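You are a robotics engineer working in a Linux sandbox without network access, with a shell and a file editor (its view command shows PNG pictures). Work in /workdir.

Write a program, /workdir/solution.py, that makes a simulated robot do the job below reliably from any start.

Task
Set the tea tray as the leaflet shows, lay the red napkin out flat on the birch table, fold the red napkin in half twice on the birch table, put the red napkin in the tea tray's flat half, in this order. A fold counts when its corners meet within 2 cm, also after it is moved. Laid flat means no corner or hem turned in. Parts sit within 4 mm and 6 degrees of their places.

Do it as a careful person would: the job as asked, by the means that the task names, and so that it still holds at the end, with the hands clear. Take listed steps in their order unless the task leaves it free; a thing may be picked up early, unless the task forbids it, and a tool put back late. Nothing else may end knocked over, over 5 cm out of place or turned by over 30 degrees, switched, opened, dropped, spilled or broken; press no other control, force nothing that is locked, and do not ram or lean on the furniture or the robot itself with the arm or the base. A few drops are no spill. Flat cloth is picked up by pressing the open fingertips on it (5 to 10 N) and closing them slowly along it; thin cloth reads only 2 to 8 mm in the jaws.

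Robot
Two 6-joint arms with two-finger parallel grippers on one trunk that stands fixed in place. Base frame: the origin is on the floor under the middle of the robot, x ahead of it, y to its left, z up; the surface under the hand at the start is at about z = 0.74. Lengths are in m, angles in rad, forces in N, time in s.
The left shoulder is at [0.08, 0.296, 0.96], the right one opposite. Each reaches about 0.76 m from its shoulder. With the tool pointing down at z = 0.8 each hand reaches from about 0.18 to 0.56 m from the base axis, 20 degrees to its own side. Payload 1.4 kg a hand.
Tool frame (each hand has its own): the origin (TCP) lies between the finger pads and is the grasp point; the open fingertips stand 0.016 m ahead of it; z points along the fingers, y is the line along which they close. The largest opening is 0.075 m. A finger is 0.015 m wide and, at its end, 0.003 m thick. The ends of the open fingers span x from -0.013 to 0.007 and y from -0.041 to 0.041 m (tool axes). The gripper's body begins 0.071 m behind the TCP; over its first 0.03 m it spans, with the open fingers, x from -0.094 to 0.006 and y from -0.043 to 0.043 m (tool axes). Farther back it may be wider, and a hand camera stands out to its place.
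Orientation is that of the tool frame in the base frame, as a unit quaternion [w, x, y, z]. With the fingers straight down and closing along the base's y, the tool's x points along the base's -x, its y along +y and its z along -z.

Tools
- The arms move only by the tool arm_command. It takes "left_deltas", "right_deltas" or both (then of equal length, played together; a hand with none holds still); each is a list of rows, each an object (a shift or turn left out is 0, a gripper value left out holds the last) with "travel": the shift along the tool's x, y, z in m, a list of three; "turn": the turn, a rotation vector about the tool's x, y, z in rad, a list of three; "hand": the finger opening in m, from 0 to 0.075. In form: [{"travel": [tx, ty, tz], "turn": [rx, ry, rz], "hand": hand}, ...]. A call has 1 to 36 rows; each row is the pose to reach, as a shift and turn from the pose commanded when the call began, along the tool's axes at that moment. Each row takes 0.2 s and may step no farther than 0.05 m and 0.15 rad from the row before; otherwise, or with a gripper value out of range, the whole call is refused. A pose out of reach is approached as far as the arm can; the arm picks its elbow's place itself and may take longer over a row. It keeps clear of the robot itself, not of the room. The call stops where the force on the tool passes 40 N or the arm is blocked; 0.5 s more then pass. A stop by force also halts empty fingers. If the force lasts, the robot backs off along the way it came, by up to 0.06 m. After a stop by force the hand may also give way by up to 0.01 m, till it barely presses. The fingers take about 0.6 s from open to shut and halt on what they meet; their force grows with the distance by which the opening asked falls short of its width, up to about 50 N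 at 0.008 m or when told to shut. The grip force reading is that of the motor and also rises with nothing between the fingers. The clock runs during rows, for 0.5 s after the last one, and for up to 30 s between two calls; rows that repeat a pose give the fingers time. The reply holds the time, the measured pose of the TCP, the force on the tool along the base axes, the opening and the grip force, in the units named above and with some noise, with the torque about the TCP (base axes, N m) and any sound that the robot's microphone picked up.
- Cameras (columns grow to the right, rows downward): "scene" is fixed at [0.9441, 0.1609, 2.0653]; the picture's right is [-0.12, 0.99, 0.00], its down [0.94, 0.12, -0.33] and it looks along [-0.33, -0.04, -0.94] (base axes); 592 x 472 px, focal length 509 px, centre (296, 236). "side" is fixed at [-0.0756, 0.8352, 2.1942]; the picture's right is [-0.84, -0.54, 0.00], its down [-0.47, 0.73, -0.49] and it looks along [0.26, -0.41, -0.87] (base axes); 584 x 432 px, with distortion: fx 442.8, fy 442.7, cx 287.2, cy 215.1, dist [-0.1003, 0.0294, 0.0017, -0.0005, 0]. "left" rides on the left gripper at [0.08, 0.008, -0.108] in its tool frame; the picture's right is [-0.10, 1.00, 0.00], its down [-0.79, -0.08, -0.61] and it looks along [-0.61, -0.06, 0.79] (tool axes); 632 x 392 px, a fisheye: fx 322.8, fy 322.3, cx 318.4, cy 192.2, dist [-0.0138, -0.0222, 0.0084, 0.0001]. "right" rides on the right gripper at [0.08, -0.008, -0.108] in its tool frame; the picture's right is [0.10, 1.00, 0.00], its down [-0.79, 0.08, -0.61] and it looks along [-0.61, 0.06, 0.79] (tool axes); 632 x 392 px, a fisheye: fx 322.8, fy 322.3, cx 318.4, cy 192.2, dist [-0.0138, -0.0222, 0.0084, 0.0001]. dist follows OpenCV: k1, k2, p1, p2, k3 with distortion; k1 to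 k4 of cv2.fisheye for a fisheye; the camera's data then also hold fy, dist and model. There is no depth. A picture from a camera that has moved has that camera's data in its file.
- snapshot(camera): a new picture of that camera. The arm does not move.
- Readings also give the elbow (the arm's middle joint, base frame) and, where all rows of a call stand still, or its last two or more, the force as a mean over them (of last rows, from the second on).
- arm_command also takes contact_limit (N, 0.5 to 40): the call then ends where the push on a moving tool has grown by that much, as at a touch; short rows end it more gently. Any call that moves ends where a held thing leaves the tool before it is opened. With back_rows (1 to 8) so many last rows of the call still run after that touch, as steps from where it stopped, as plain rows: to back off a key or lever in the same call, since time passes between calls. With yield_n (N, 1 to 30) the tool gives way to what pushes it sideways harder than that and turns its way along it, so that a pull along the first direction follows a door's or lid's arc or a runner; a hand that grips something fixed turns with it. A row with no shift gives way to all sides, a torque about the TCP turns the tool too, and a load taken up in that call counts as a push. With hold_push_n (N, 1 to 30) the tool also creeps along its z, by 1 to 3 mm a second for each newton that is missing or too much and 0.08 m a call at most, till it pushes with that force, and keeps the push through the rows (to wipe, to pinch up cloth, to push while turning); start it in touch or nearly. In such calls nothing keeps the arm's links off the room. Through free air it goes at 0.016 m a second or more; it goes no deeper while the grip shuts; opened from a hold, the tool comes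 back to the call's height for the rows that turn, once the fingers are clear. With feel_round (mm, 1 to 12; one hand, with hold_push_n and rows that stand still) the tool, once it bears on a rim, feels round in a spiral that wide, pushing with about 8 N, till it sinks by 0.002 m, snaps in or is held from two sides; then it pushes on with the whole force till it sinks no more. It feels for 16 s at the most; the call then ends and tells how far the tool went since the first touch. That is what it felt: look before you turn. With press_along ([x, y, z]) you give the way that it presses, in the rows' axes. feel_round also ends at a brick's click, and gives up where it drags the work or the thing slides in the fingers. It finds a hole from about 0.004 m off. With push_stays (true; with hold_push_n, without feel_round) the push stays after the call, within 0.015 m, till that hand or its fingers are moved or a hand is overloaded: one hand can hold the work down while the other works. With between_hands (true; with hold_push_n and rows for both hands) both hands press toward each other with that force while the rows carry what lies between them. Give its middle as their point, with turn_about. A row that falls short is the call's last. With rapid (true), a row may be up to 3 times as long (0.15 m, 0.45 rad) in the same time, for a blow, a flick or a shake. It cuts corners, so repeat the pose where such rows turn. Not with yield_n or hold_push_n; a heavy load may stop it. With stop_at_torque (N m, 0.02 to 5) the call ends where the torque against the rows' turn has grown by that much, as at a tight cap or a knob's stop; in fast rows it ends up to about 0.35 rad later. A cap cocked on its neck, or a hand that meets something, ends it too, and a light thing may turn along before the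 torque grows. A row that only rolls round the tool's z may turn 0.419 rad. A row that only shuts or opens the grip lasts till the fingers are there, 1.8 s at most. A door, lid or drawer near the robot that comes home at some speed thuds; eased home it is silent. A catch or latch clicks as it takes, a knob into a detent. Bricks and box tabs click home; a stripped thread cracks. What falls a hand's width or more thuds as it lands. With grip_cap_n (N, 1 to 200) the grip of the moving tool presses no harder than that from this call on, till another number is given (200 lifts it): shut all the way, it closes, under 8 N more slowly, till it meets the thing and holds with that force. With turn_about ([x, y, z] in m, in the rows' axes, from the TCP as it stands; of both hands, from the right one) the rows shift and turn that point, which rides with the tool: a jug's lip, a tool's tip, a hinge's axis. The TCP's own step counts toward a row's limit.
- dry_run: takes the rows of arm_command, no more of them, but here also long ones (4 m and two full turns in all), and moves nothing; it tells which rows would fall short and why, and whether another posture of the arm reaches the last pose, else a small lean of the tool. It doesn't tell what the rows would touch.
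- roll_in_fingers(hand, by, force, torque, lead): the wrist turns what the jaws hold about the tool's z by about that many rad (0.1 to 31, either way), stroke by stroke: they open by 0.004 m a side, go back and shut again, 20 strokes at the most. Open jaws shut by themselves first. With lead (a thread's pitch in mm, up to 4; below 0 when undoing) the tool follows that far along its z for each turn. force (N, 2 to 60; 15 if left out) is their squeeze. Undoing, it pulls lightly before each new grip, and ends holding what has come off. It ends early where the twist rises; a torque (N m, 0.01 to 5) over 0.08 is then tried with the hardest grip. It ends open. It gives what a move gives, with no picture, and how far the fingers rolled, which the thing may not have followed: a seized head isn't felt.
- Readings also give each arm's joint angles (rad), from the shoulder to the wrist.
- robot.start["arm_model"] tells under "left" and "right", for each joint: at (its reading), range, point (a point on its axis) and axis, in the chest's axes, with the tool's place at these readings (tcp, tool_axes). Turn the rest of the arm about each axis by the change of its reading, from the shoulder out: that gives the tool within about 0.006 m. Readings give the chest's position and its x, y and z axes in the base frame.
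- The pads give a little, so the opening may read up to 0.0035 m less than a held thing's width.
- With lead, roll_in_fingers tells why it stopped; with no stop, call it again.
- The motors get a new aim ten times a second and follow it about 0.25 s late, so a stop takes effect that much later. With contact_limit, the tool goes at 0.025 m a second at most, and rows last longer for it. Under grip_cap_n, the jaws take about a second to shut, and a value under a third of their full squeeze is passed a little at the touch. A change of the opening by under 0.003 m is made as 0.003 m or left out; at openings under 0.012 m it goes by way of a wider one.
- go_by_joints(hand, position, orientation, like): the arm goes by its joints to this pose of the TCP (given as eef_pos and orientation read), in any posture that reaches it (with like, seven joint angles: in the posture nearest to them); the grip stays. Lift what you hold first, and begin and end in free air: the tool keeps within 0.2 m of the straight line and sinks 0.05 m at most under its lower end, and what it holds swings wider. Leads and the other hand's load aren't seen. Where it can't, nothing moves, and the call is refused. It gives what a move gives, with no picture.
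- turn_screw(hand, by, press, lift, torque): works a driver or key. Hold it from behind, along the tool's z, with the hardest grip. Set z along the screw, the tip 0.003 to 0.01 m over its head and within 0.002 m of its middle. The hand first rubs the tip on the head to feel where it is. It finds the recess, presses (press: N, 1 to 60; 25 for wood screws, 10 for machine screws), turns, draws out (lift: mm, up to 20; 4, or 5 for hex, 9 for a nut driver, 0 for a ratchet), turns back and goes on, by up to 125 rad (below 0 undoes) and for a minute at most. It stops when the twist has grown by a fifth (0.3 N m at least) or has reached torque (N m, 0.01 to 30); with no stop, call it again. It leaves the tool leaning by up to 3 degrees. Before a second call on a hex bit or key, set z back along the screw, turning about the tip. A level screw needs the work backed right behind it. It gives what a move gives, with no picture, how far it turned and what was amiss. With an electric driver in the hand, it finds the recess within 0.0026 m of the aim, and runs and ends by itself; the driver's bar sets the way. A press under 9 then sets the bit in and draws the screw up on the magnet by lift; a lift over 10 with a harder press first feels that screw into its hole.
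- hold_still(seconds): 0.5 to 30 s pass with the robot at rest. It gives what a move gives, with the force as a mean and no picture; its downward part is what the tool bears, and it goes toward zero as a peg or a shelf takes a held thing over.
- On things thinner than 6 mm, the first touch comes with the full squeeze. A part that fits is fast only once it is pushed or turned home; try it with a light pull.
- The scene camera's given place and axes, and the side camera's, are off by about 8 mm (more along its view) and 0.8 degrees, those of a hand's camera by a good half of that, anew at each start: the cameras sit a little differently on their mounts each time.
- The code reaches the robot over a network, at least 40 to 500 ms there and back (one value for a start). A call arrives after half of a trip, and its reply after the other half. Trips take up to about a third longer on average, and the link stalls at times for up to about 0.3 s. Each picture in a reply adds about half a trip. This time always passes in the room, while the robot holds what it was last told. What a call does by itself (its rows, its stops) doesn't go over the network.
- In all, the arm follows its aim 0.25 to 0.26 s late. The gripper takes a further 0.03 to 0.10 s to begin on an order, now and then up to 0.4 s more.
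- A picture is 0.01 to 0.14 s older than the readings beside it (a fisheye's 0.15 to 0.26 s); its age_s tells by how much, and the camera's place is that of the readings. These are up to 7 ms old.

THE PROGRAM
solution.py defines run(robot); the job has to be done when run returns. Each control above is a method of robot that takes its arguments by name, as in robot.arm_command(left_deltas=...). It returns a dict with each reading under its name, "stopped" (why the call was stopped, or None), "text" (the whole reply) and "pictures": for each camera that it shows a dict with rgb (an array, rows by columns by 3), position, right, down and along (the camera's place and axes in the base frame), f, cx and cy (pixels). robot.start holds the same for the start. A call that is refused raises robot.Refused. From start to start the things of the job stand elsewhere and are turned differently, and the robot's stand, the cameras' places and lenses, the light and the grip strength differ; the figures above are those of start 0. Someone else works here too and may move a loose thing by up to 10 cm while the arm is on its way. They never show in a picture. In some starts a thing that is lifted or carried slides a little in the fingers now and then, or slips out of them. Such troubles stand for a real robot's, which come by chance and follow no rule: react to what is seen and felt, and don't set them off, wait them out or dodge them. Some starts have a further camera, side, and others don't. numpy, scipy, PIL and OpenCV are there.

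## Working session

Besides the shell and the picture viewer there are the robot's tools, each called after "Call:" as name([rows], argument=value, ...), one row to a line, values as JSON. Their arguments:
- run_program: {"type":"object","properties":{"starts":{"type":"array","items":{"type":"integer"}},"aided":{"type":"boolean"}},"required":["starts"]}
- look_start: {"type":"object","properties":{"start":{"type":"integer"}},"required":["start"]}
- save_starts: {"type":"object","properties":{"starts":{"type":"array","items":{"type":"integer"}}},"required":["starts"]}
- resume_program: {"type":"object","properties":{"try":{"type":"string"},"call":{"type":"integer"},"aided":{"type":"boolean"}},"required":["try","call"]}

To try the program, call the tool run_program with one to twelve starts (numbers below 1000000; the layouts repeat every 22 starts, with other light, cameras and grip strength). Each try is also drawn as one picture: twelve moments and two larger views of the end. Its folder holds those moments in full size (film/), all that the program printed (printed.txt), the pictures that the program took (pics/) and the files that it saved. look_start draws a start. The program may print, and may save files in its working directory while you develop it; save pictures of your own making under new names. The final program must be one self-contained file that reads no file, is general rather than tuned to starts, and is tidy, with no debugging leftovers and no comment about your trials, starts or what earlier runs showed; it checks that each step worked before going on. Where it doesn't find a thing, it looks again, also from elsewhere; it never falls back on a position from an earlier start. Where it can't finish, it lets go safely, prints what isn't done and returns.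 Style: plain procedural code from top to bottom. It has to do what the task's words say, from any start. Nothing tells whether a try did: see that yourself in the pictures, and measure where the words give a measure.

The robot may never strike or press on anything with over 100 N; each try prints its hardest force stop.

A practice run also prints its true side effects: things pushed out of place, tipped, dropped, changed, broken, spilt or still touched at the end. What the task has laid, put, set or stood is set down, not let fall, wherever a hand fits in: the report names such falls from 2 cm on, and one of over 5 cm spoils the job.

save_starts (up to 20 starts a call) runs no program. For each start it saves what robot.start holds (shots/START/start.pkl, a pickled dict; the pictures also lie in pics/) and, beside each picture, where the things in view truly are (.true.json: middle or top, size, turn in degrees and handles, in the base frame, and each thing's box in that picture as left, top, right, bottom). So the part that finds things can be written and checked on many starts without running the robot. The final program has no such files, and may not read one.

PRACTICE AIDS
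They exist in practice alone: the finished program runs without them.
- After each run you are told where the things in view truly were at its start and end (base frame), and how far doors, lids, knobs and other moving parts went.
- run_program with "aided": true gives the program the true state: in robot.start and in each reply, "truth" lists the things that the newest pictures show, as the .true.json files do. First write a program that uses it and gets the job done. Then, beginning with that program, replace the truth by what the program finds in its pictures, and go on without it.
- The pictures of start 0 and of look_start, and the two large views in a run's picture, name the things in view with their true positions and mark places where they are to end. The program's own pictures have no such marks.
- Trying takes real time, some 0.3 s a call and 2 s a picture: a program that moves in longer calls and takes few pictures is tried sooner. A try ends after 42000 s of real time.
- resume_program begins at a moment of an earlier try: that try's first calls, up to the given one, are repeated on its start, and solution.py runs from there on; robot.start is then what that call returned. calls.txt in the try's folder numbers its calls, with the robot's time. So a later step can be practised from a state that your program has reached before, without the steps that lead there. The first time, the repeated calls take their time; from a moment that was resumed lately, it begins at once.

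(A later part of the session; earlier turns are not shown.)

```bash
cd /workdir && cat src/z_run.py && cat src/h_fold.py
```

```text
# ---------------------------------------------------------------- the job

STEPS = ("set the tea tray", "lay the napkin flat", "fold it in half", "fold it in half again", "put it in the tray")


def is_folded(outline, folds, short, long, bent):
    """Whether an outline is that of the napkin after so many folds: four sides, none too `short`, `long` or `bent`."""
    corners = four_corners(outline)
    spare = np.sort(np.linalg.norm(sides_of(corners), axis=1)) - np.array([0.5, 0.5, 1 / folds, 1 / folds]) * SIDE
    return -short < spare.min() and spare.max() < long and np.abs(beyond(corners, outline)).max() < bent


def is_in_tray(w, outline):
    ahead, aside = turned(outline - w["places"]["tray"][:2], -w["places"]["tray"][2]).T
    return max(np.abs(ahead).max() - TRAY_INSIDE[0], aside.max() - INSERT_EDGE, -aside.min() - TRAY_INSIDE[1]) < 0.012


def open_again(w, red, outline):
    """Undo folds that came out badly, by the top layer on the side away from the last crease."""
    area, corners, tips = area_of(outline) / SIDE ** 2, four_corners(outline), tips_of(outline)
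    crease = creased_side(w, outline)
    if 0.42 < area < 0.65 and lay_by_best_hem(w, red, outline, [(1, tips[crease - 2], tips[crease - 1])], 0.02):
        return
    if area < 0.65:
        closed = closed_corner(w, corners)
        shake_out(w, red, corners[closed - 2] + 0.05 * unit(corners[closed] - corners[closed - 2]))


def fold_once(w):
    """Lay the napkin flat and fold it in half. Returns its map and its outline."""
    for leeway in np.linspace(1, 1.6, 5):
        w["steps done"] = 1
        red, outline = lay_flat(w)
        w["steps done"] = 2
        if first_fold(w, red, outline):
            red, outline = see_folded(w)
            tell(w, "fold1", outline)  #DBG
            if is_folded(outline, 1, 0.0125 * leeway, 0.012 * leeway, 0.014 * leeway):
                w["steps done"] = 3
                return red, outline
            print("BAD first fold")  #DBG
            open_again(w, red, outline)
    raise RuntimeError("the napkin could not be folded in half")


def fold_again(w, red, outline):
    """Fold the halved napkin across. Returns its map and its outline."""
    inset = HEM_INSET
    for _ in range(6):
        inset += 0.004 * second_fold(w, red, outline, inset)
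        red, outline = see_folded(w)
        tell(w, "fold2", outline)  #DBG
        if not is_folded(outline, 1, 0.04, 0.02, 0.02):
            return red, outline
    raise RuntimeError("the halved napkin could not be taken up")


def fold_twice(w):
    """Lay the napkin flat and fold it in half twice."""
    for last in (False, True):
        red, outline = fold_again(w, *fold_once(w))
        if is_folded(outline, 2, 0.025, 0.02, 0.016):
            w["steps done"] = 4
            return
        print("BAD second fold")  #DBG
        if not last:
            open_again(w, red, outline)
    raise RuntimeError("the napkin could not be folded a second time")


def check_tray(w):
    """Look at the tray again, and at the uppermost parts in it."""
    place, share = search_tray(take(w, w["fixed"][0]), w["places"]["tray"])
    print("  tray", place - w["places"]["tray"], share)  #DBG
    if share > 0.5 and np.linalg.norm(place - w["places"]["tray"]) > 0.015:
        move_tray(w, place)
    covered = [part.get("on") for part in PARTS.values()]
    doubtful = [name for name in PARTS if name not in covered]
    for target in calibration_poses(w)["left"][4:]:
        if doubtful and travel(w, "left", target):
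            view, parts = look(w, "left"), w["parts"]
            doubtful = [name for name in doubtful if not see_seated(dict(w, parts=dict(parts)), view, name)]
    park(w)
    if doubtful:
        print("Not done: the " + " and the ".join(doubtful) + " no longer seem to sit right in the tray.")


def put_in_tray(w):
    red, outline = see_folded(w)
    for _ in range(4):
        draw_into_tray(w, red, outline)
        red, outline = see_folded(w)
        tell(w, "tray", outline)  #DBG
        if not is_folded(outline, 2, 0.06, 0.04, 0.03):
            raise RuntimeError("the napkin came unfolded on its way to the tray")
        if is_in_tray(w, outline):
            return
    raise RuntimeError("the napkin could not be brought into the tray's flat half")


def empty_hands(w):
    """Set down whatever the hands hold, and take them out of the way."""
    settle(w)
    for hand in HANDS:
        if hand in w["held"]:
            put_aside(w, hand)
        elif has_cloth(w, hand):
            here = aim(w, hand)
            move(w, hand, shifted(here, (TABLE_Z + 0.02 - tip_of(here)[2]) * UP), speed=0.05, contact_limit=8)
            withdraw(w, [hand])
    park(w)


def run(robot):
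    w = make_world(robot)
    try:
        set_tray(w, calibrate(w))
        fold_twice(w)
        check_tray(w)
        put_in_tray(w)
    except Exception as trouble:
        traceback.print_exc(file=sys.stdout)  #DBG
        print(f"Stopped: {trouble}. Not done: {', '.join(STEPS[w['steps done']:])}.")
        try:
            empty_hands(w)
        except robot.Refused as refusal:
            print(f"The hands could not be taken out of the way: {refusal}")


# ---------------------------------------------------------------- folding

BITE = 0.018                               # a pleat reaches this far up between the fingers
HANG = SIDE / 2 - BITE                     # how far the hems hang below the fingertips
HEM_INSET = 0.011                          # a fold's crease is pinched this far from its end
RIDGE = 0.061                              # for the second fold, the first crease's middle is lifted this high
DRAG = 0.016                               # and drawn this far away from the hems;
RIDGE_INSET = 0.039                        # the ridge is taken this far from them,
RIDGE_OPENING = 0.045                      # from this opening,
RIDGE_SLOPE = 18 * DEG                     # where it falls by this much
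RIDGE_BITE = 0.038                         # and reaches this far up between the fingers
TWO_LAYERS = 0.0017                        # a pleat of two layers reads thicker than this,
WHOLE_RIDGE = (0.0023, 0.006)              # and their ridge between these
SPREAD = 0.006                             # the hands part by this much to keep the ridge taut


def lifted_to(far):
    """Steps that lift cloth by its crease till it hangs free, and carry it to `far` from where it is to end."""
    high = HANG + 0.035
    return [(0, 0, 0.4 * high), (0, 0, 0.8 * high)] + [(share, share * far, high) for share in (0.25, 0.5, 0.75, 1)]


def first_fold_places(w):
    """Ways to lay the first fold: the crease is drawn toward the robot's left, and some way on so that no hem stays
    rolled under. Each is (worth, the crease's middle, the direction across it, steps)."""
    descent = np.array([(1, 1, 1), (1, 0.76, 0.84), (1, 0.5, 0.58), (1, 0.25, 0.28), (1, 0.09, 0.06), (1, 0, 0)])
    places = []
    for ahead, aside, across in grid((0.08, 0.02), (0.09, 0.03), (15 * DEG, 15 * DEG)) + (0.16, -0.25, -60 * DEG):
        middle = table_spot(w, ahead, aside)
        things, edges = free_room(w, rim_of(middle + 0.04 * toward(across), across, (SIDE / 4 + 0.04, SIDE / 2)))
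        if things > 0.005 and edges > -0.07:
            line = {"left": middle - (SIDE / 4 - 0.011) * toward(across),
                    "right": middle + (SIDE / 4 - RIDGE_INSET) * toward(across)}
            _, _, marks, faults = ridge_grips(w, line)
            worth = 1.5 * np.max(np.where(marks > 0, marks, -1) - faults)
            worth += 0.5 * aside - 5 * max(0, 0.025 - things) - 3 * max(0, 0.01 - edges)
            places += [(worth + 6 * far, middle - (SIDE / 4 - BITE) * toward(across), across,
                        lifted_to(far) + list(descent * (1, far, HANG))) for far in (0.2, 0.24)]
    return places


def crease_frame(middle, across, level=0.0, tip_over=0.0):
    """The frame of a held crease: x across it, y along it to the left hand; `tip_over` points the fingers back."""
    return pose(np.r_[middle, TABLE_Z + level], rot(across * UP) @ rot((0, tip_over, 0)))


def frame_of(line):
    return crease_frame((line["left"] + line["right"]) / 2, bearing(line["left"] - line["right"]) - np.pi / 2)


def ridge_grips(w, line):
    """Each hand's ways to take the second crease, leaning away from the other; the right one then swings to bring the
    ridge level. Returns the poses that take it, those that hold it (in its frame), and each pair's mark and fault."""
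    reach, taking, holding, faults = np.linalg.norm(line["left"] - line["right"]) / 2, {}, {}, []
    for hand, side, shares, spread in (("left", 1, [0], 0), ("right", -1, [1, 0.5, 0], SPREAD)):
        ways = [(lean * DEG, share, flip) for lean in (20, 25, 30, 35, 40, 44, 48) for share in shares for flip in (1, -1)]
        before, holding[hand] = (np.array([fingertips((0, side * (reach + held * spread)), -side * flip * np.pi / 2,
                                                      flip * (lean - held * share * RIDGE_SLOPE), -TABLE_Z)
                                           for lean, share, flip in ways]) for held in (0, 1))
        taking[hand] = frame_of(line) @ before
        faults.append([0.5 * abs(lean - 40 * DEG) + shares[0] - share for lean, share, _ in ways])
    marks = [np.minimum.outer(*(pose_marks(w, hand, taking[hand]) for hand in HANDS)), apart_marks(w, taking),
             apart_marks(w, {hand: frame_of(line) @ holding[hand] for hand in HANDS})]
    return taking, holding, np.min(marks, 0), np.add.outer(*faults)


def second_fold_ways(w, first):
    """Ways to carry the second crease from its `first` frame: it is drawn up over the table's near edge, which sweeps
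    all four layers back. Each is a worth and the frames on the way."""
    ways, start = [], bearing(first[:2, 0])
    for ahead, aside, across in grid((0.03, 0.015), (0.06, 0.03), (15 * DEG, 15 * DEG)) + (0.15, -0.24, 15 * DEG):
        crease = table_spot(w, ahead, aside)
        things, edges = free_room(w, rim_of(crease - (SIDE / 4 - BITE) * toward(across), across, (SIDE / 4, SIDE / 4)))
        behind = min(0.045 + SIDE / 4 * np.sin(across), table_spot(w, 0, aside)[0] - PLATE[0] - 0.022)
        far = (ahead + behind) / np.cos(across)
        if things > 0.01 and behind > 0.02 + SIDE / 4 * np.sin(across):
            worth = 2 * aside - across - 10 * max(0, 0.005 - edges) - 5 * max(0, 0.04 - things)
            corner = crease + turned((0.01, 0.055), across)
            worth += np.clip(taking_mark(w, {"left": corner}, across + 135 * DEG), -1.5, 0.4)
            steps = lifted_to(far) + [(1, far, HANG - 0.03), (1, far / 2 + 0.01, HANG / 2), (1, 0.02, 0.028), (1, 0, 0.008)]
            for hanging, lying in np.array([(10, 10), (25, 10), (40, 10), (25, 25), (40, 25), (-5, -5)]) * DEG:
                frames = [crease_frame(first[:2, 3] + share * (crease - first[:2, 3]) - back * toward(across),
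                                       start + share * wrapped(across - start), up,
                                       share * lying + back / far * (hanging - lying)) for share, back, up in steps]
                ways.append((worth - 0.5 * abs(lying - 10 * DEG) - 0.2 * abs(hanging - lying), np.array(frames)))
    return sorted(ways, key=lambda way: -way[0])


def middle_line(middles, first, inset):
    """The hands' spots on the line from the middle of a side to the middle of the opposite one."""
    left, right = middles[first], middles[first - 2]
    along = unit(left - right)
    return {"left": left - inset[0] * along, "right": right + inset[1] * along}


def trail_of(route):
    """The direction in which cloth trails at the end of a route."""
    return unit(tip_of(route[-2])[:2] - tip_of(route[-1])[:2])


def lay_crease(w, routes, lag):
    """Lay a held crease down with both halves trailing, and let go."""
    carry(w, routes, 0.1, lag)
    w["trail"] = trail_of(routes["left"])
    shot(w, "laid", HANDS)  #DBG
    let_down(w, HANDS, w["trail"])


def plan_first_fold(w, middles):
    """The best way to fold the napkin by two of its hems' middles, twisting it only if need be: a mark and the routes."""
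    places, best = first_fold_places(w), (0, None)
    for stiffness, askew, first in product((12, 3), (0, -8 * DEG, 8 * DEG), range(4)):
        spots = middle_line(middles, first, (HEM_INSET, HEM_INSET))
        along, fault = spots["left"] - spots["right"], 2 * abs(askew) + (stiffness < 12)
        closing, reach = bearing(along) - np.pi / 2, np.linalg.norm(along) / 2
        choices = [(worth - fault, crease_spots(middle, across, reach), {hand: across for hand in HANDS},
                    wrapped(across - closing), toward(across), tipped(across, 35 * DEG), steps)
                   for worth, middle, across, steps in places if worth - fault + 1 > best[0]]
        plan = plan_carry(w, spots, {"left": closing + askew, "right": closing}, choices, (30, 30, stiffness, 2))
        best = max(best, plan, key=lambda plan: plan[0])
    return best


def make_handy(w, red, outline):
    """Slide and turn the flat napkin to where it is easiest to fold."""
    middle, square = table_spot(w, SIDE / 2 + 0.012, MIDDLE + 0.03), toward(np.arange(4) * np.pi / 2) * SIDE / 2
    angle = max(w["places"]["table"][2] + np.array([0, 8, 16]) * DEG,
                key=lambda angle: plan_first_fold(w, middle + turned(square, angle))[0])
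    shift_napkin(w, red, outline, middle, wrapped(angle - bearing(sides_of(four_corners(outline))[0]), np.pi / 2))


def first_fold(w, red, outline):
    """Fold the flat napkin by the middles of two opposite hems. True if it was lifted."""
    for _ in range(3):
        mark, routes = plan_first_fold(w, side_middles(outline))
        print("  fold", round(mark, 2), routes and describe(routes))  #DBG
        if routes:
            taken = take_cloth(w, red, routes, 8, smooth=True)
            if taken:
                lay_crease(w, routes, 0.012)
            return taken
        make_handy(w, red, outline)
        red, outline = see_napkin(w)
        if not is_flat(outline, True):
            break
    return False


def see_folded(w):
    """The map of the folded napkin and its outline, with a corner that hangs over the table's near edge filled in."""
    red, outline = see_napkin(w)
    seen = outline[table_coords(w, outline)[:, 0] > 0.006]
    corners = four_corners(seen)
    corners = np.roll(corners, -table_coords(w, corners)[:, 0].argmin(), 0)
    if table_coords(w, corners[0])[0] < -0.008:
        corners[0] = corners[1] + corners[3] - corners[2]
        whole = evenly_spaced(corners[[0, 1, 2, 3, 0]])
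        points = np.vstack([seen, whole[table_coords(w, whole)[:, 0] <= 0.006]])
        outline = evenly_spaced(points[np.argsort(bearing(points - points.mean(0)))])
    return red, outline


def creased_side(w, outline):
    """Which side of the folded napkin is the crease that the hands last held."""
    middles = side_middles(outline)
    return np.argmin(unit(middles - middles.mean(0)) @ w["trail"])


def plan_second_fold(w, line):
    """The best way to take the second crease at the hands' spots and to lay it down: a mark and the routes."""
    (taking, holding, grip_marks, faults), best = ridge_grips(w, line), (-np.inf, None)
    for worth, frames in second_fold_ways(w, frame_of(line)):
        if worth + 0.5 <= best[0]:
            break
        poses = {hand: frames @ holding[hand][:, None] for hand in HANDS}
        poses["right"][:, :-2, 2, 3] -= RIDGE_BITE - BITE
        poses["right"][:, -2:, :2, 3] -= (RIDGE_BITE - BITE) * unit(frames[-1, :2, 0])
        marks = [pose_marks(w, hand, poses[hand].reshape(-1, 4, 4)).reshape(-1, len(frames)).min(1) for hand in HANDS]
        marks = np.minimum(np.minimum.outer(*marks), grip_marks)
        worths = worth + np.where(marks > 0, np.minimum(marks, 0.5), -np.inf) - faults
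        picks = np.unravel_index(worths.argmax(), worths.shape)
        routes = {hand: [taking[hand][pick], *poses[hand][pick]] for hand, pick in zip(HANDS, picks)}
        if worths.max() > best[0] and route_mark(w, routes) > 0:
            best = (worths.max(), routes)
    return best


def regrip(w, hand, by):
    """Loosen the fingers round a standing pleat, move them along it and shut them again."""
    set_grip(w, hand, 0.014)
    move(w, hand, shifted(aim(w, hand), by), speed=0.03, rest=1)
    for _ in range(2):
        set_grip(w, hand, 0, 1)
    print("  regrip", opening(w, hand))  #DBG


def take_ridge(w, left, right):
    """Lift the crease with the left hand and close the right one on the ridge; if it doesn't hold both layers, draw the
    ridge up farther and try again. `left` and `right` are the hands' poses on the flat cloth."""
    along = unit(tip_of(right) - tip_of(left))
    for more in (0, 0.012, 0.024):
        drag = DRAG + more
        move(w, "left", shifted(left, (RIDGE + more / 3) * UP + (0.008 - drag) * along), speed=0.05, rest=2)
        shot(w, "ridge", ["right"])  #DBG
        ridge = shifted(right, 0.007 * UP - (0.008 + drag) * along)
        move(w, "right", shifted(ridge, 0.03 * UP + 0.01 * along), shifted(ridge, 0.004 * UP), speed=0.05)
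        settle(w, ["right"])
        move(w, "right", ridge, speed=0.03, rest=2)
        for width in (0.022, 0.01, 0, 0):
            play(w, {"right": [ridge]}, {"right": width})
        shot(w, "took", ["right"])  #DBG
        if WHOLE_RIDGE[0] < opening(w, "right") < WHOLE_RIDGE[1] or more > 0.02:
            return
        set_grip(w, "right", RIDGE_OPENING, 4)
        move(w, "right", shifted(ridge, 0.04 * UP + 0.02 * along), speed=0.05)


def second_fold(w, red, outline, inset):
    """Fold the halved napkin across. Fingers pressed on its open side would take up the top layer only, so the left
    hand lifts the middle of the crease, `inset` from it, and the right one takes the ridge that this raises in both layers.

    True if the left hand closed on nothing.
    """
    line = middle_line(side_middles(outline), creased_side(w, outline), (inset, RIDGE_INSET))
    mark, routes = plan_second_fold(w, line)
    print("  fold", round(mark, 2), routes and describe(routes))  #DBG
    targets = routes and hover(w, {hand: route[0] for hand, route in routes.items()}, red, PINCH, True)
    if not targets:
        return False
    left, right = (targets[hand] for hand in HANDS)
    along = unit(tip_of(right) - tip_of(left))
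    move(w, "right", shifted(right, 0.06 * UP + 0.03 * along), speed=0.08, grip=RIDGE_OPENING)
    pinch(w, {"left": left}, 9)
    for _ in range(2):
        if has_cloth(w, "left") and opening(w, "left") < TWO_LAYERS:
            regrip(w, "left", -0.007 * along - 0.001 * UP)
            left = shifted(left, -0.007 * along)
    if not has_cloth(w, "left"):
        withdraw(w, HANDS)
        return True
    take_ridge(w, left, right)
    spare = apart(left, targets["left"])[0]
    routes["left"] = [shifted(frame, spare * unit(tip_of(frame) - tip_of(other))) for frame, other in zip(*routes.values())]
    lay_crease(w, routes, 0)
    return False


# ---------------------------------------------------------------- putting the napkin in the tray

CORNER_INSET = 0.014                       # the folded napkin is taken this far from its closed corner
INTO_TRAY = [(0, 0, 0.035), (0.3, 0.08, 0.07), (1, 0.27, 0.07), (1, 0.2, 0.07), (1, 0.1, 0.05), (1, 0.03, 0.02), (1, 0, 0)]


def tray_places(w, inward):
    """Ways to draw the folded napkin by its closed corner over the tray's near right corner into the flat half."""
    tray = w["places"]["tray"]
    trail, places = tray[2] - 135 * DEG, []
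    for margin in (0.024, 0.031, 0.038, 0.044, 0.05, 0.056):
        corner = apply(on_table(tray), (TRAY_INSIDE[0] - margin, INSERT_EDGE - min(margin, 0.038), 0))[:2]
        for tilt in np.array([0, 15, 23, 30, 36]) * DEG:
            places.append((-20 * margin - 0.3 * tilt, {"left": corner + CORNER_INSET * toward(trail)},
                           {"left": trail + np.pi / 2}, wrapped(trail - inward), toward(trail),
                           tipped(trail + np.pi / 2, tilt), INTO_TRAY))
    return places


def closed_corner(w, corners):
    """Which corner of the twice folded napkin is the middle of the cloth."""
    return np.argmin(unit(corners - corners.mean(0)) @ turned(w["trail"], np.pi / 4))


def plan_to_tray(w, corner, inward):
    """The best way to draw the napkin into the tray by a corner, taken askew only if need be: a mark and the route."""
    for strictness in (8, 2, 0.5):
        mark, routes = plan_carry(w, {"left": corner + CORNER_INSET * toward(inward)}, {"left": inward + np.pi / 2},
                                  tray_places(w, inward), (strictness, 0, 0.4 * strictness, 0.05), TRAY_FLOOR + 0.005)
        if routes:
            break
    return mark, routes


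def draw_into_tray(w, red, outline):
    """Squeeze the folded napkin's closed corner, which holds all four layers, and draw it into the tray."""
    corners = four_corners(outline)
    closed = closed_corner(w, corners)
    mark, routes = plan_to_tray(w, corners[closed], bearing(corners[closed - 2] - corners[closed]))
    print("  to tray", round(mark, 2), routes and describe(routes))  #DBG
    if routes and take_cloth(w, red, routes, 5, OPEN, True):
        shot(w, "taken", ["left"])  #DBG
        carry(w, routes, 0.08)
        shot(w, "laid", ["left"])  #DBG
        withdraw(w, ["left"], 0.035)
```

```bash
cd /workdir && cat src/f_hands.py
```

```text
# ---------------------------------------------------------------- planning moves with cloth

PINCH = 0.055                              # the opening from which a pleat is taken up
STROKE = 0.004                             # the opening with which cloth is stroked
STIFFNESS = np.array([340, 350, 350, 35, 18, 12])       # of the joints, in N m per rad
GIVE = 0.00015                             # of the links, in m per N


def fingertips(spot, azimuth, lean, level=0.0):
    """The tool's pose when its fingertips are `level` over a spot of the table."""
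    axes = tool(azimuth, lean)
    return pose((spot[0], spot[1], TABLE_Z + level) - axes @ (np.clip(0.04 * lean, -0.006, 0.007), 0, TIP), axes)


TURNS, LEANS = (values.ravel() * DEG for values in np.meshgrid(np.arange(0, 360, 15), np.r_[-40:41:10, 48]))
SLIDING = 2 * np.maximum(np.abs(LEANS) - 12 * DEG, 0) ** 2       # the fault of fingers that slide as they press
BODY_POINTS = np.vstack([HAND_POINTS[HAND_POINTS[:, 2] < -0.02], box_corners((-0.08, -0.005), (-0.035, 0.035), (-0.2,))])
# Balls (x, y, z, radius) that hold a hand and its camera.
HAND_BALLS = np.vstack([(-0.003, 0, 0.002, 0.016), (-0.012, 0, -0.025, 0.025), (-0.028, 0, -0.052, 0.033),
                        np.c_[box_corners((-0.022, -0.066), (-0.018, 0.018), (-0.095,)), [0.032] * 4],
                        (-0.044, 0, -0.13, 0.045), (0.025, 0, -0.12, 0.015), (0.05, 0, -0.12, 0.015), (0.088, 0, -0.118, 0.025)])


def arm_balls(w, hand, frames):
    """Balls that hold an arm from its elbow on, for each of many tool poses: their middles and radii."""
    arm = w["arms"][hand]
    swing, lift, elbow, bend = solve_joints(arm, frames).T[:4, :, None]
    out, pitch = np.c_[toward(arm["signs"][0] * swing[:, 0]), 0 * swing], bend + lift + elbow - np.pi / 2
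    wrist = at_each(frames, arm["wrist"][None])[:, 0]
    knuckle = wrist - arm["link"] * (np.cos(pitch) * out - np.sin(pitch) * UP)
    elbow = (arm["base"] + arm["shoulder"][0] * out + arm["shoulder"][2] * UP
             + arm["upper"] * (np.sin(lift) * out + np.cos(lift) * UP))
    links = np.concatenate([np.linspace(elbow, knuckle, 6, axis=1), np.linspace(wrist, knuckle, 2, False, axis=1)], 1)
    return np.concatenate([links, at_each(frames, HAND_BALLS[:, :3])], 1), np.r_[[0.048] * 8, HAND_BALLS[:, 3]]


def apart_marks(w, frames):
    """Marks for how far the arms keep apart, with each of the left one's tool poses and each of the right one's."""
    (left, radii), (right, _) = (arm_balls(w, hand, np.array(frames[hand])) for hand in HANDS)
    gaps = cdist(left.reshape(-1, 3), right.reshape(-1, 3)).reshape(len(left), len(radii), len(right), len(radii))
    return ((gaps - radii).min(3) - radii[:, None]).min(1) / 0.025 - 0.7


def pose_marks(w, hand, frames):
    """Marks for tool poses: 1 where the arm is well within its range and clear of things, below 0 where it isn't."""
    points = at_each(frames, BODY_POINTS)
    x, y, z = np.moveaxis(apply(inverse(on_table(w["places"]["table"])), points), -1, 0)
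    leaflet, bench = np.max([-x, -0.18 - y, z - 0.28], 0).min(-1), np.maximum(y + TABLE[1] + 0.08, z - 0.2).min(-1)
    gaps = np.min([clearance(w, points), plate_clearance(points), leaflet, bench], 0)
    return np.minimum(np.minimum(joint_room(w, hand, frames) / 0.12, gaps / 0.012), 1)


TIP_POSES = np.array([fingertips((0, 0), turn + np.pi / 2, lean, -TABLE_Z) for turn, lean in zip(TURNS, LEANS)])


def tool_choices(w, hand, spot, closing=0.0, level=0.0, roll=(0, 0, 0), which=slice(None)):
    """Poses with the fingertips on a spot, for each lean and each turn from a closing direction; and their marks."""
    frames = pose(np.r_[spot, TABLE_Z + level], rot(roll) @ rot(closing * UP)) @ TIP_POSES[which]
    return frames, pose_marks(w, hand, frames) - 0.3 * LEANS[which] ** 2


def stances(w, spots, closings, faults, level=0.0, roll=(0, 0, 0)):
    """The likeliest of each hand's tool choices, given their faults: indices, poses, and a mark for each pair.

    A hand with no spot stays where it is.
    """
    indices, frames, marks = {}, {}, {}
    for hand in HANDS:
        indices[hand], frames[hand], marks[hand] = np.zeros(1, int), aim(w, hand)[None], np.ones(1)
        if hand in spots:
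            which = np.flatnonzero(faults[hand] < 1)
            poses, worth = tool_choices(w, hand, spots[hand], closings[hand], level, roll, which)
            best = np.argsort(faults[hand][which] - worth)[:max(1, min(40, np.sum(worth > 0)))]
            indices[hand], frames[hand], marks[hand] = which[best], poses[best], worth[best]
    return indices, frames, np.minimum(np.minimum.outer(marks["left"], marks["right"]), apart_marks(w, frames))


def reaching(w, hand, targets, enough=1):
    """Poses in the air, with the fingers pointed farther outward where the arm needs that; and their marks."""
    tips, pitches = at_each(targets, TIP * UP[None]), np.arange(0, 80, 5) * DEG
    turns = pitches[:, None] * unit(np.cross(tips - w["arms"][hand]["base"], UP))
    poses = np.repeat(targets[:, None], len(pitches), 1)
    poses[..., :3, 3] -= tips
    poses[..., :3, :] = Rotation.from_rotvec(turns.reshape(-1, 3)).as_matrix().reshape(turns.shape + (3,)) @ poses[..., :3, :]
    poses[..., :3, 3] += tips
    marks = pose_marks(w, hand, poses.reshape(-1, 4, 4)).reshape(poses.shape[:2])
    best = np.arange(len(targets)), (np.minimum(marks, enough) - 0.5 * pitches).argmax(1)
    return poses[best], marks[best]


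def routes_of(w, starts, ends, turn, trail, steps):
    """Poses that take the hands from `starts` to `ends`, turning round each other by `turn`.

    A step is the share of the way, a shift along `trail` and a rise.
    """
    first, last = (np.mean([frame[:3, 3] for frame in frames.values()], 0) for frames in (starts, ends))
    return {hand: [starts[hand], *reaching(w, hand, np.array([
        pose(first + share * (last - first) + np.r_[ahead * trail, up], rot(share * turn * UP))
        @ between(pose(-first) @ starts[hand], inverse(pose(last, rot(turn * UP))) @ ends[hand], share)
        for share, ahead, up in steps]))[0]] for hand in starts}


def route_mark(w, routes):
    """A mark for moving one or both hands through their lists of poses."""
    count = max(map(len, routes.values()))
    apart_mark = np.diag(apart_marks(w, {hand: routes.get(hand, [aim(w, hand)] * count) for hand in HANDS})).min()
    return min(apart_mark, *(pose_marks(w, hand, np.array(route)).min() for hand, route in routes.items()))


def plan_carry(w, spots, closings, choices, strictness, level=0.008):
    """The best way to take cloth at `spots` (one per hand) and bring it to one of `choices`.

    A choice is its worth, the hands' spots and closing directions at the end, the cloth's turn, the direction in
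    which it trails, the rotation vector by which the fingers are then tilted, and the steps of the route.
    `strictness` weighs the left and the right hand's keeping to their closing directions, not twisting the cloth,
    and not swinging it in its own plane. Returns a mark and the routes.
    """
    askew = {hand: weight * wrapped(TURNS, np.pi) ** 2 + SLIDING for hand, weight in zip(HANDS, strictness)}
    twisted = (strictness[2] * wrapped(TURNS - TURNS[:, None]) ** 2
               + strictness[3] * ((LEANS - LEANS[:, None]) * np.cos(TURNS)) ** 2)
    taken, firsts, taking = stances(w, spots, closings, askew)
    pairs = np.argwhere(taking > 0)
    best = (-np.inf, None)
    for worth, ends, directions, turn, trail, tilt, steps in sorted(choices, key=lambda choice: -choice[0]):
        if not len(pairs) or worth + taking.max() <= best[0]:
            break
        faults = {hand: (hand in spots) * (askew[hand][:, None] + twisted)[taken[hand]] for hand in HANDS}
        laid, lasts, laying = stances(w, ends, directions, {hand: faults[hand].min(0) for hand in ends}, level, tilt)
        if worth + laying.max() <= best[0] or laying.max() <= 0:
            continue
        _, ahead, up = max(map(tuple, steps))
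        left, right = (reaching(w, hand, pose(np.r_[ahead * trail, up]) @ lasts[hand])[1] + 9 * (hand not in spots) for hand in HANDS)
        laying = np.minimum(laying, np.minimum.outer(left, right))
        left, right = (faults[hand][:, laid[hand]][pairs[:, side]] for side, hand in enumerate(HANDS))
        worths = worth - (left[:, :, None] + right[:, None]) / 2
        hopes = worths + np.minimum(taking[taking > 0][:, None, None], np.where(laying > 0, laying, -np.inf))
        for _ in range(5):
            pair, *last = where = np.unravel_index(hopes.argmax(), hopes.shape)
            if hopes[where] <= best[0]:
                break
            routes = routes_of(w, *({hand: frames[hand][picks[HANDS.index(hand)]] for hand in spots}
                                    for frames, picks in ((firsts, pairs[pair]), (lasts, last))), turn, trail, steps)
            mark = route_mark(w, routes)
            if mark > 0 and min(hopes[where], worths[where] + mark) > best[0]:
                best = (min(hopes[where], worths[where] + mark), routes)
            alike = [np.cos(turns[:, None] - turns) > 0.7 for hand in HANDS for turns in (TURNS[taken[hand]], TURNS[laid[hand]])]
            hopes[np.ix_(alike[0][pairs[pair, 0], pairs[:, 0]] & alike[2][pairs[pair, 1], pairs[:, 1]],
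                         alike[1][last[0]], alike[3][last[1]])] = -np.inf
    return best


def plan_slide(w, paths, closings=None):
    """The best routes for sliding fingertips through lists of spots on the table, and a mark for them.

    `closings` gives the direction in which the fingers are to close at each spot.
    """
    count, frames, marks = max(map(len, paths.values())), {}, {}
    faults = SLIDING / 2 + 0.1 * LEANS ** 2 + bool(closings) * wrapped(TURNS, np.pi) ** 2
    for hand in HANDS:
        frames[hand], marks[hand] = np.tile(aim(w, hand), (count, 1, 1, 1)), np.ones(1)
        if hand in paths:
            poses, worths = zip(*(tool_choices(w, hand, *stop) for stop in zip(paths[hand], closings or [0] * count)))
            worth = np.min(worths, 0)
            worth = np.where(worth > -0.1, 0.1 * worth + np.minimum(worth, 0.5) - faults, -np.inf)
            best = np.argsort(-worth)[:60]
            frames[hand], marks[hand] = np.array(poses)[:, best], worth[best]
    gaps = np.min([apart_marks(w, {hand: frames[hand][stop] for hand in HANDS}) for stop in range(count)], 0)
    pairs = np.minimum(np.where(gaps > 0, gaps, -np.inf), np.minimum.outer(*marks.values())) + 0.01 * np.add.outer(*marks.values())
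    picks = dict(zip(HANDS, np.unravel_index(pairs.argmax(), pairs.shape)))
    return pairs.max(), {hand: list(frames[hand][:, picks[hand]]) for hand in paths}


def go_high(w, targets, width, level=TRAVEL_Z):
    """Take hands to their poses by the high route: together, or one by one where they might meet. True if they are there."""
    for way in ((1, 0, 0), (0, 1, 0.5), (1, 1, 1), None):
        routes = {hand: high_route(w, hand, target, level) for hand, target in targets.items()}
        turns = [list(routes)]
        if len(routes) > 1:
            marks = np.minimum(apart_marks(w, {hand: [aim(w, hand)] + routes[hand] for hand in HANDS}), 2)
            orders = [np.diag(marks), np.r_[marks[:, 0], marks[-1]], np.r_[marks[0], marks[:, -1]]]
            turns = [turns, [["left"], ["right"]], [["right"], ["left"]]][np.argmax([order.mean() for order in orders])]
        if all([move_hands(w, {hand: routes[hand] for hand in turn}, grips={hand: width for hand in turn}, rest=1)
                for turn in turns]):
            return True
        for hand in targets if way else ():
            outward = np.multiply(way, (1, np.sign(w["arms"][hand]["base"][1]), 1))
            move(w, hand, shifted(aim(w, hand), 0.04 * outward), speed=0.08)
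    return False


# ---------------------------------------------------------------- handling cloth

def settle(w, hands=HANDS):
    come_to_rest(w)
    w["commanded"].update({hand: read_pose(w, hand) for hand in hands})


def tip_of(frame):
    return apply(frame, UP * TIP)


def has_cloth(w, hand):
    return 0.0009 < opening(w, hand) < 0.02


def cloth_shift(w, view, red, spot):
    """How far the cloth round a spot lies from where a map has it, as a picture shows it; also how well that fits."""
    xs, ys = map_axes(w)
    row, column = int((spot[0] - xs[0]) / CELL), int((spot[1] - ys[0]) / CELL)
    seen = np.pad(red_map(w, view), 100)[row + 60:row + 141, column + 60:column + 141]
    known = np.pad(red, 100)[row + 35:row + 166, column + 35:column + 166]
    fits = cv2.matchTemplate(known, seen, cv2.TM_CCORR) / max(1, np.abs(seen).sum())
    shifts = -grid((25 * CELL, CELL), (25 * CELL, CELL))
    best = np.argmax(fits.ravel() - np.linalg.norm(shifts, axis=1))
    return shifts[best], fits.ravel()[best]


def hover(w, targets, red, width, smooth=False):
    """Bring the fingertips over their poses on the cloth. Returns the poses as corrected by a look, or None if the
    cloth isn't as the map has it. A `smooth` napkin's outline tells each hand exactly where it is."""
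    above = {hand: reaching(w, hand, shifted(target, 0.06 * UP)[None], 0.2)[0][0] for hand, target in targets.items()}
    if not go_high(w, above, width):
        return None
    come_to_rest(w)
    if smooth and has_moved(w, red):
        return None
    targets, hems = dict(targets), hems_of(napkin_outline(w, red))
    for hand, target in targets.items():
        view = look(w, hand, *[hems] * smooth)
        shift, fits = cloth_shift(w, view, red, tip_of(target))
        print("  cloth shift", hand, np.round(shift * 1000), round(float(fits), 2))  #DBG
        if fits < 0.7:
            return None
        targets[hand] = target if smooth else shifted(target, np.r_[shift, 0])
    for level in (0.025, 0.011)[:1 + smooth]:
        if not move_hands(w, {hand: [shifted(target, level * UP)] for hand, target in targets.items()}, 0.04):
            return None
        settle(w, targets)
    return targets


def has_moved(w, red):
    """Whether the napkin now shows where a map has none of it."""
    fresh = (red_map(w, take(w, w["fixed"][0])) > 0) & (cv2.dilate(red, np.ones((7, 7), np.uint8)) < 0)
    print("  fresh red", fresh.sum() * CELL ** 2 * 1e4)  #DBG
    return fresh.sum() * CELL ** 2 > 0.0008


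def pressing(w, hand, frame, force):
    """The pose to ask for so that fingertips that touch the table in a pose press straight down on it."""
    arm = w["arms"][hand]
    q = solve_joints(arm, frame)
    heights = np.array([tip_of(forward(arm, q + step)[0])[2] for step in 1e-4 * np.eye(7, 6)])
    bent = forward(arm, q - force * (heights[:6] - heights[6]) / 1e-4 / STIFFNESS)[0]
    return shifted(bent @ inverse(forward(arm, q)[0]) @ frame, -GIVE * force * UP)


def press(w, targets, force):
    """Press fingertips on the cloth, from just over it, both alike. Returns the poses in which they touch it."""
    touching, aims = dict(targets), dict(targets)
    print("  above", {hand[0]: np.round((tip_of(hand_pose(w, hand)) - tip_of(targets[hand])) * 1000, 1) for hand in targets})  #DBG
    for push in np.multiply(force, (0.5, 0.8, 1.1)):
        move_hands(w, {hand: [pressing(w, hand, frame, push)] for hand, frame in aims.items()}, 0.03, rest=2)
        for hand, frame in touching.items():
            now, tip = hand_pose(w, hand), tip_of(aims[hand])
            off = tip_of(now) - tip_of(frame)
            rise, levelling = (off[2] + GIVE * push) * UP, rot(0.7 * now[2, 1] * np.cross(UP, now[:3, 1]))
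            touching[hand] = shifted(frame, rise)
            aims[hand] = pose(tip + rise - off * (0.7, 0.7, 0), levelling) @ shifted(aims[hand], -tip)
        print("  press", {hand[0]: (np.round((tip_of(hand_pose(w, hand)) - tip_of(targets[hand])) * 1000, 1), w["reading"][hand + "_ft_force"][2], round(float(np.arcsin(hand_pose(w, hand)[2, 1]) / DEG), 1)) for hand in targets})  #DBG
    return touching


def pinch(w, targets, force):
    """Press open fingertips on the cloth and close them slowly along it. Returns each hand's pressing pose and its
    opening before."""
    touching = press(w, targets, force)
    pressed = {hand: (aim(w, hand), opening(w, hand)) for hand in targets}
    for share in np.r_[np.linspace(0, 1, 8)[1:], 1]:
        play(w, {hand: [frame] for hand, (frame, _) in pressed.items()},
             {hand: (1 - share) * width for hand, (_, width) in pressed.items()}, grip_cap_n=200)
    print("  pinch", {hand[0]: (opening(w, hand), np.round((tip_of(hand_pose(w, hand)) - tip_of(touching[hand])) * 1000, 1)) for hand in touching})  #DBG
    move_hands(w, {hand: [shifted(frame, 0.003 * UP)] for hand, frame in touching.items()}, 0.05)
    return pressed


def unpinch(w, pressed):
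    """Let pleats go by opening the fingers while they press on them, which spreads them out again."""
    pressed = {hand: pressed[hand] for hand in pressed if has_cloth(w, hand)}
    if pressed:
        shares = np.r_[0, np.linspace(0, 1, 8)]
        move_hands(w, {hand: [frame] for hand, (frame, _) in pressed.items()}, 0.03)
        play(w, {hand: [frame] * len(shares) for hand, (frame, _) in pressed.items()},
             {hand: shares * width for hand, (_, width) in pressed.items()})
        move_hands(w, {hand: [shifted(hand_pose(w, hand), 0.008 * UP)] for hand in pressed}, 0.05)


def withdraw(w, hands, width=0.02):
    """Open the fingers a little and draw them back from the cloth."""
    play(w, {hand: [aim(w, hand)] * 2 for hand in hands}, {hand: max(width, opening(w, hand)) for hand in hands})
    routes = {}
    for hand in hands:
        ways = unit(np.linspace(-aim(w, hand)[:3, 2], UP + (0.4, 0, 0), 6))
        frames = near_poses(aim(w, hand), 0.05 * ways)
        routes[hand] = [frames[np.argmax(np.minimum(pose_marks(w, hand, frames), 0.5) - 0.02 * np.arange(6))]]
    move_hands(w, routes, speed=0.06)
    settle(w, hands)


def let_down(w, hands, trail, width=0.04):
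    """Let go of a crease: the finger on the side where the cloth trails stays, the other one moves away over the table."""
    shares, paths = np.linspace(0, 1, 6)[1:], {}
    for hand in hands:
        closing = aim(w, hand)[:3, 1]
        away = np.r_[-np.sign(closing[:2] @ trail) * closing[:2], abs(closing[2])]
        paths[hand] = [shifted(aim(w, hand), share * width / 2 * away) for share in shares]
    play(w, paths, {hand: shares * width for hand in hands})
    withdraw(w, hands)


def take_cloth(w, red, routes, force, width=PINCH, smooth=False):
    """Pinch the cloth where the routes begin. True if each hand holds it; else it is left lying."""
    targets = hover(w, {hand: route[0] for hand, route in routes.items()}, red, width, smooth)
    if targets is None:
        return False
    pressed = pinch(w, targets, force)
    if holding(w, routes):
        return True
    unpinch(w, pressed)
    withdraw(w, list(routes))
    return False


def slide(w, red, options, closings=None):
    """Press fingertips on the cloth and slide it along the table. Of the `options`, each a list of spots per hand,
    an early one that is well within reach is taken. With `closings` the fingers are open. True if it was done."""
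    plans = [plan_slide(w, paths, closings) for paths in options]
    mark, routes = plans[np.argmax([plan[0] - 0.03 * rank for rank, plan in enumerate(plans)])]
    print("  slide", round(mark, 2), describe(routes), {h[0]: np.round(table_coords(w, [apply(p, UP * TIP)[:2] for p in r]), 2).tolist() for h, r in routes.items()})  #DBG
    width = OPEN if closings else STROKE
    targets = mark > -np.inf and hover(w, {hand: route[0] for hand, route in routes.items()}, red, width)
    if not targets or not move_hands(w, {hand: [shifted(targets[hand], 0.006 * UP)] for hand in routes}, 0.04):
        return False
    for hand, route in routes.items():
        lagging = route[:-1] + [shifted(route[-1], 0.01 * unit(route[-1][:3, 3] - route[-2][:3, 3]))]
        routes[hand] = [shifted(step, (aim(w, hand) - route[0])[:3, 3]) for step in lagging]
    length = sum(max(apart(*route[leg:leg + 2])[0] for route in routes.values()) for leg in range(len(lagging) - 1))
    paths = rows_along(routes, max(0.04, length / 5))
    done = play(w, {hand: routes[hand][:1] * 7 + path[:29] for hand, path in paths.items()}, hold_push_n=3)
    withdraw(w, list(routes), width)
    return done


def span(w, where):
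    return np.subtract(*(apply(where(w, hand), UP * TIP) for hand in HANDS))


def pull_taut(w, routes, lag):
    """Part the hands till the cloth holds them back by `lag`; returns the routes, kept that far apart."""
    settle(w)
    for _ in range(7):
        step = 0.007 * unit(span(w, aim))
        move_hands(w, {hand: [shifted(aim(w, hand), side * step)] for hand, side in zip(HANDS, (1, -1))}, 0.05, rest=3)
        if np.linalg.norm(span(w, aim)) - np.linalg.norm(span(w, hand_pose)) > lag or not holding(w, HANDS):
            break
    planned = np.subtract(*(apply(routes[hand][-1], UP * TIP) for hand in HANDS))
    step = (unit(planned) * np.linalg.norm(span(w, aim)) - planned) / 2
    print("  taut", _, np.round(np.linalg.norm([span(w, aim), span(w, hand_pose), planned], axis=1) * 1000))  #DBG
    return {hand: [shifted(frame, side * step) for frame in routes[hand]] for hand, side in zip(HANDS, (1, -1))}


def holding(w, hands):
    return all(has_cloth(w, hand) for hand in hands)


def carry(w, routes, speed, lag=0):
    """Follow routes with the cloth, pulling it taut at their highest step. True if it was held all the way.

    If it slips from one hand, the other still lays it down.
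    """
    top = 1 + max(range(len(routes["left" if "left" in routes else "right"])),
                  key=lambda index: round(min(apply(route[index], UP * TIP)[2] for route in routes.values()), 2) + index * 1e-4)
    done = move_hands(w, {hand: route[1:top] for hand, route in routes.items()}, speed, rest=2)
    routes = {hand: route[top:] for hand, route in routes.items()}
    if lag and holding(w, routes):
        routes = pull_taut(w, routes, lag)
    shot(w, "hang", list(routes))  #DBG
    for _ in range(3):
        if move_hands(w, routes, 0.8 * speed, rest=2):
            return done and holding(w, routes)
        done, routes = False, {hand: route[-1:] for hand, route in routes.items()}
    return False
```

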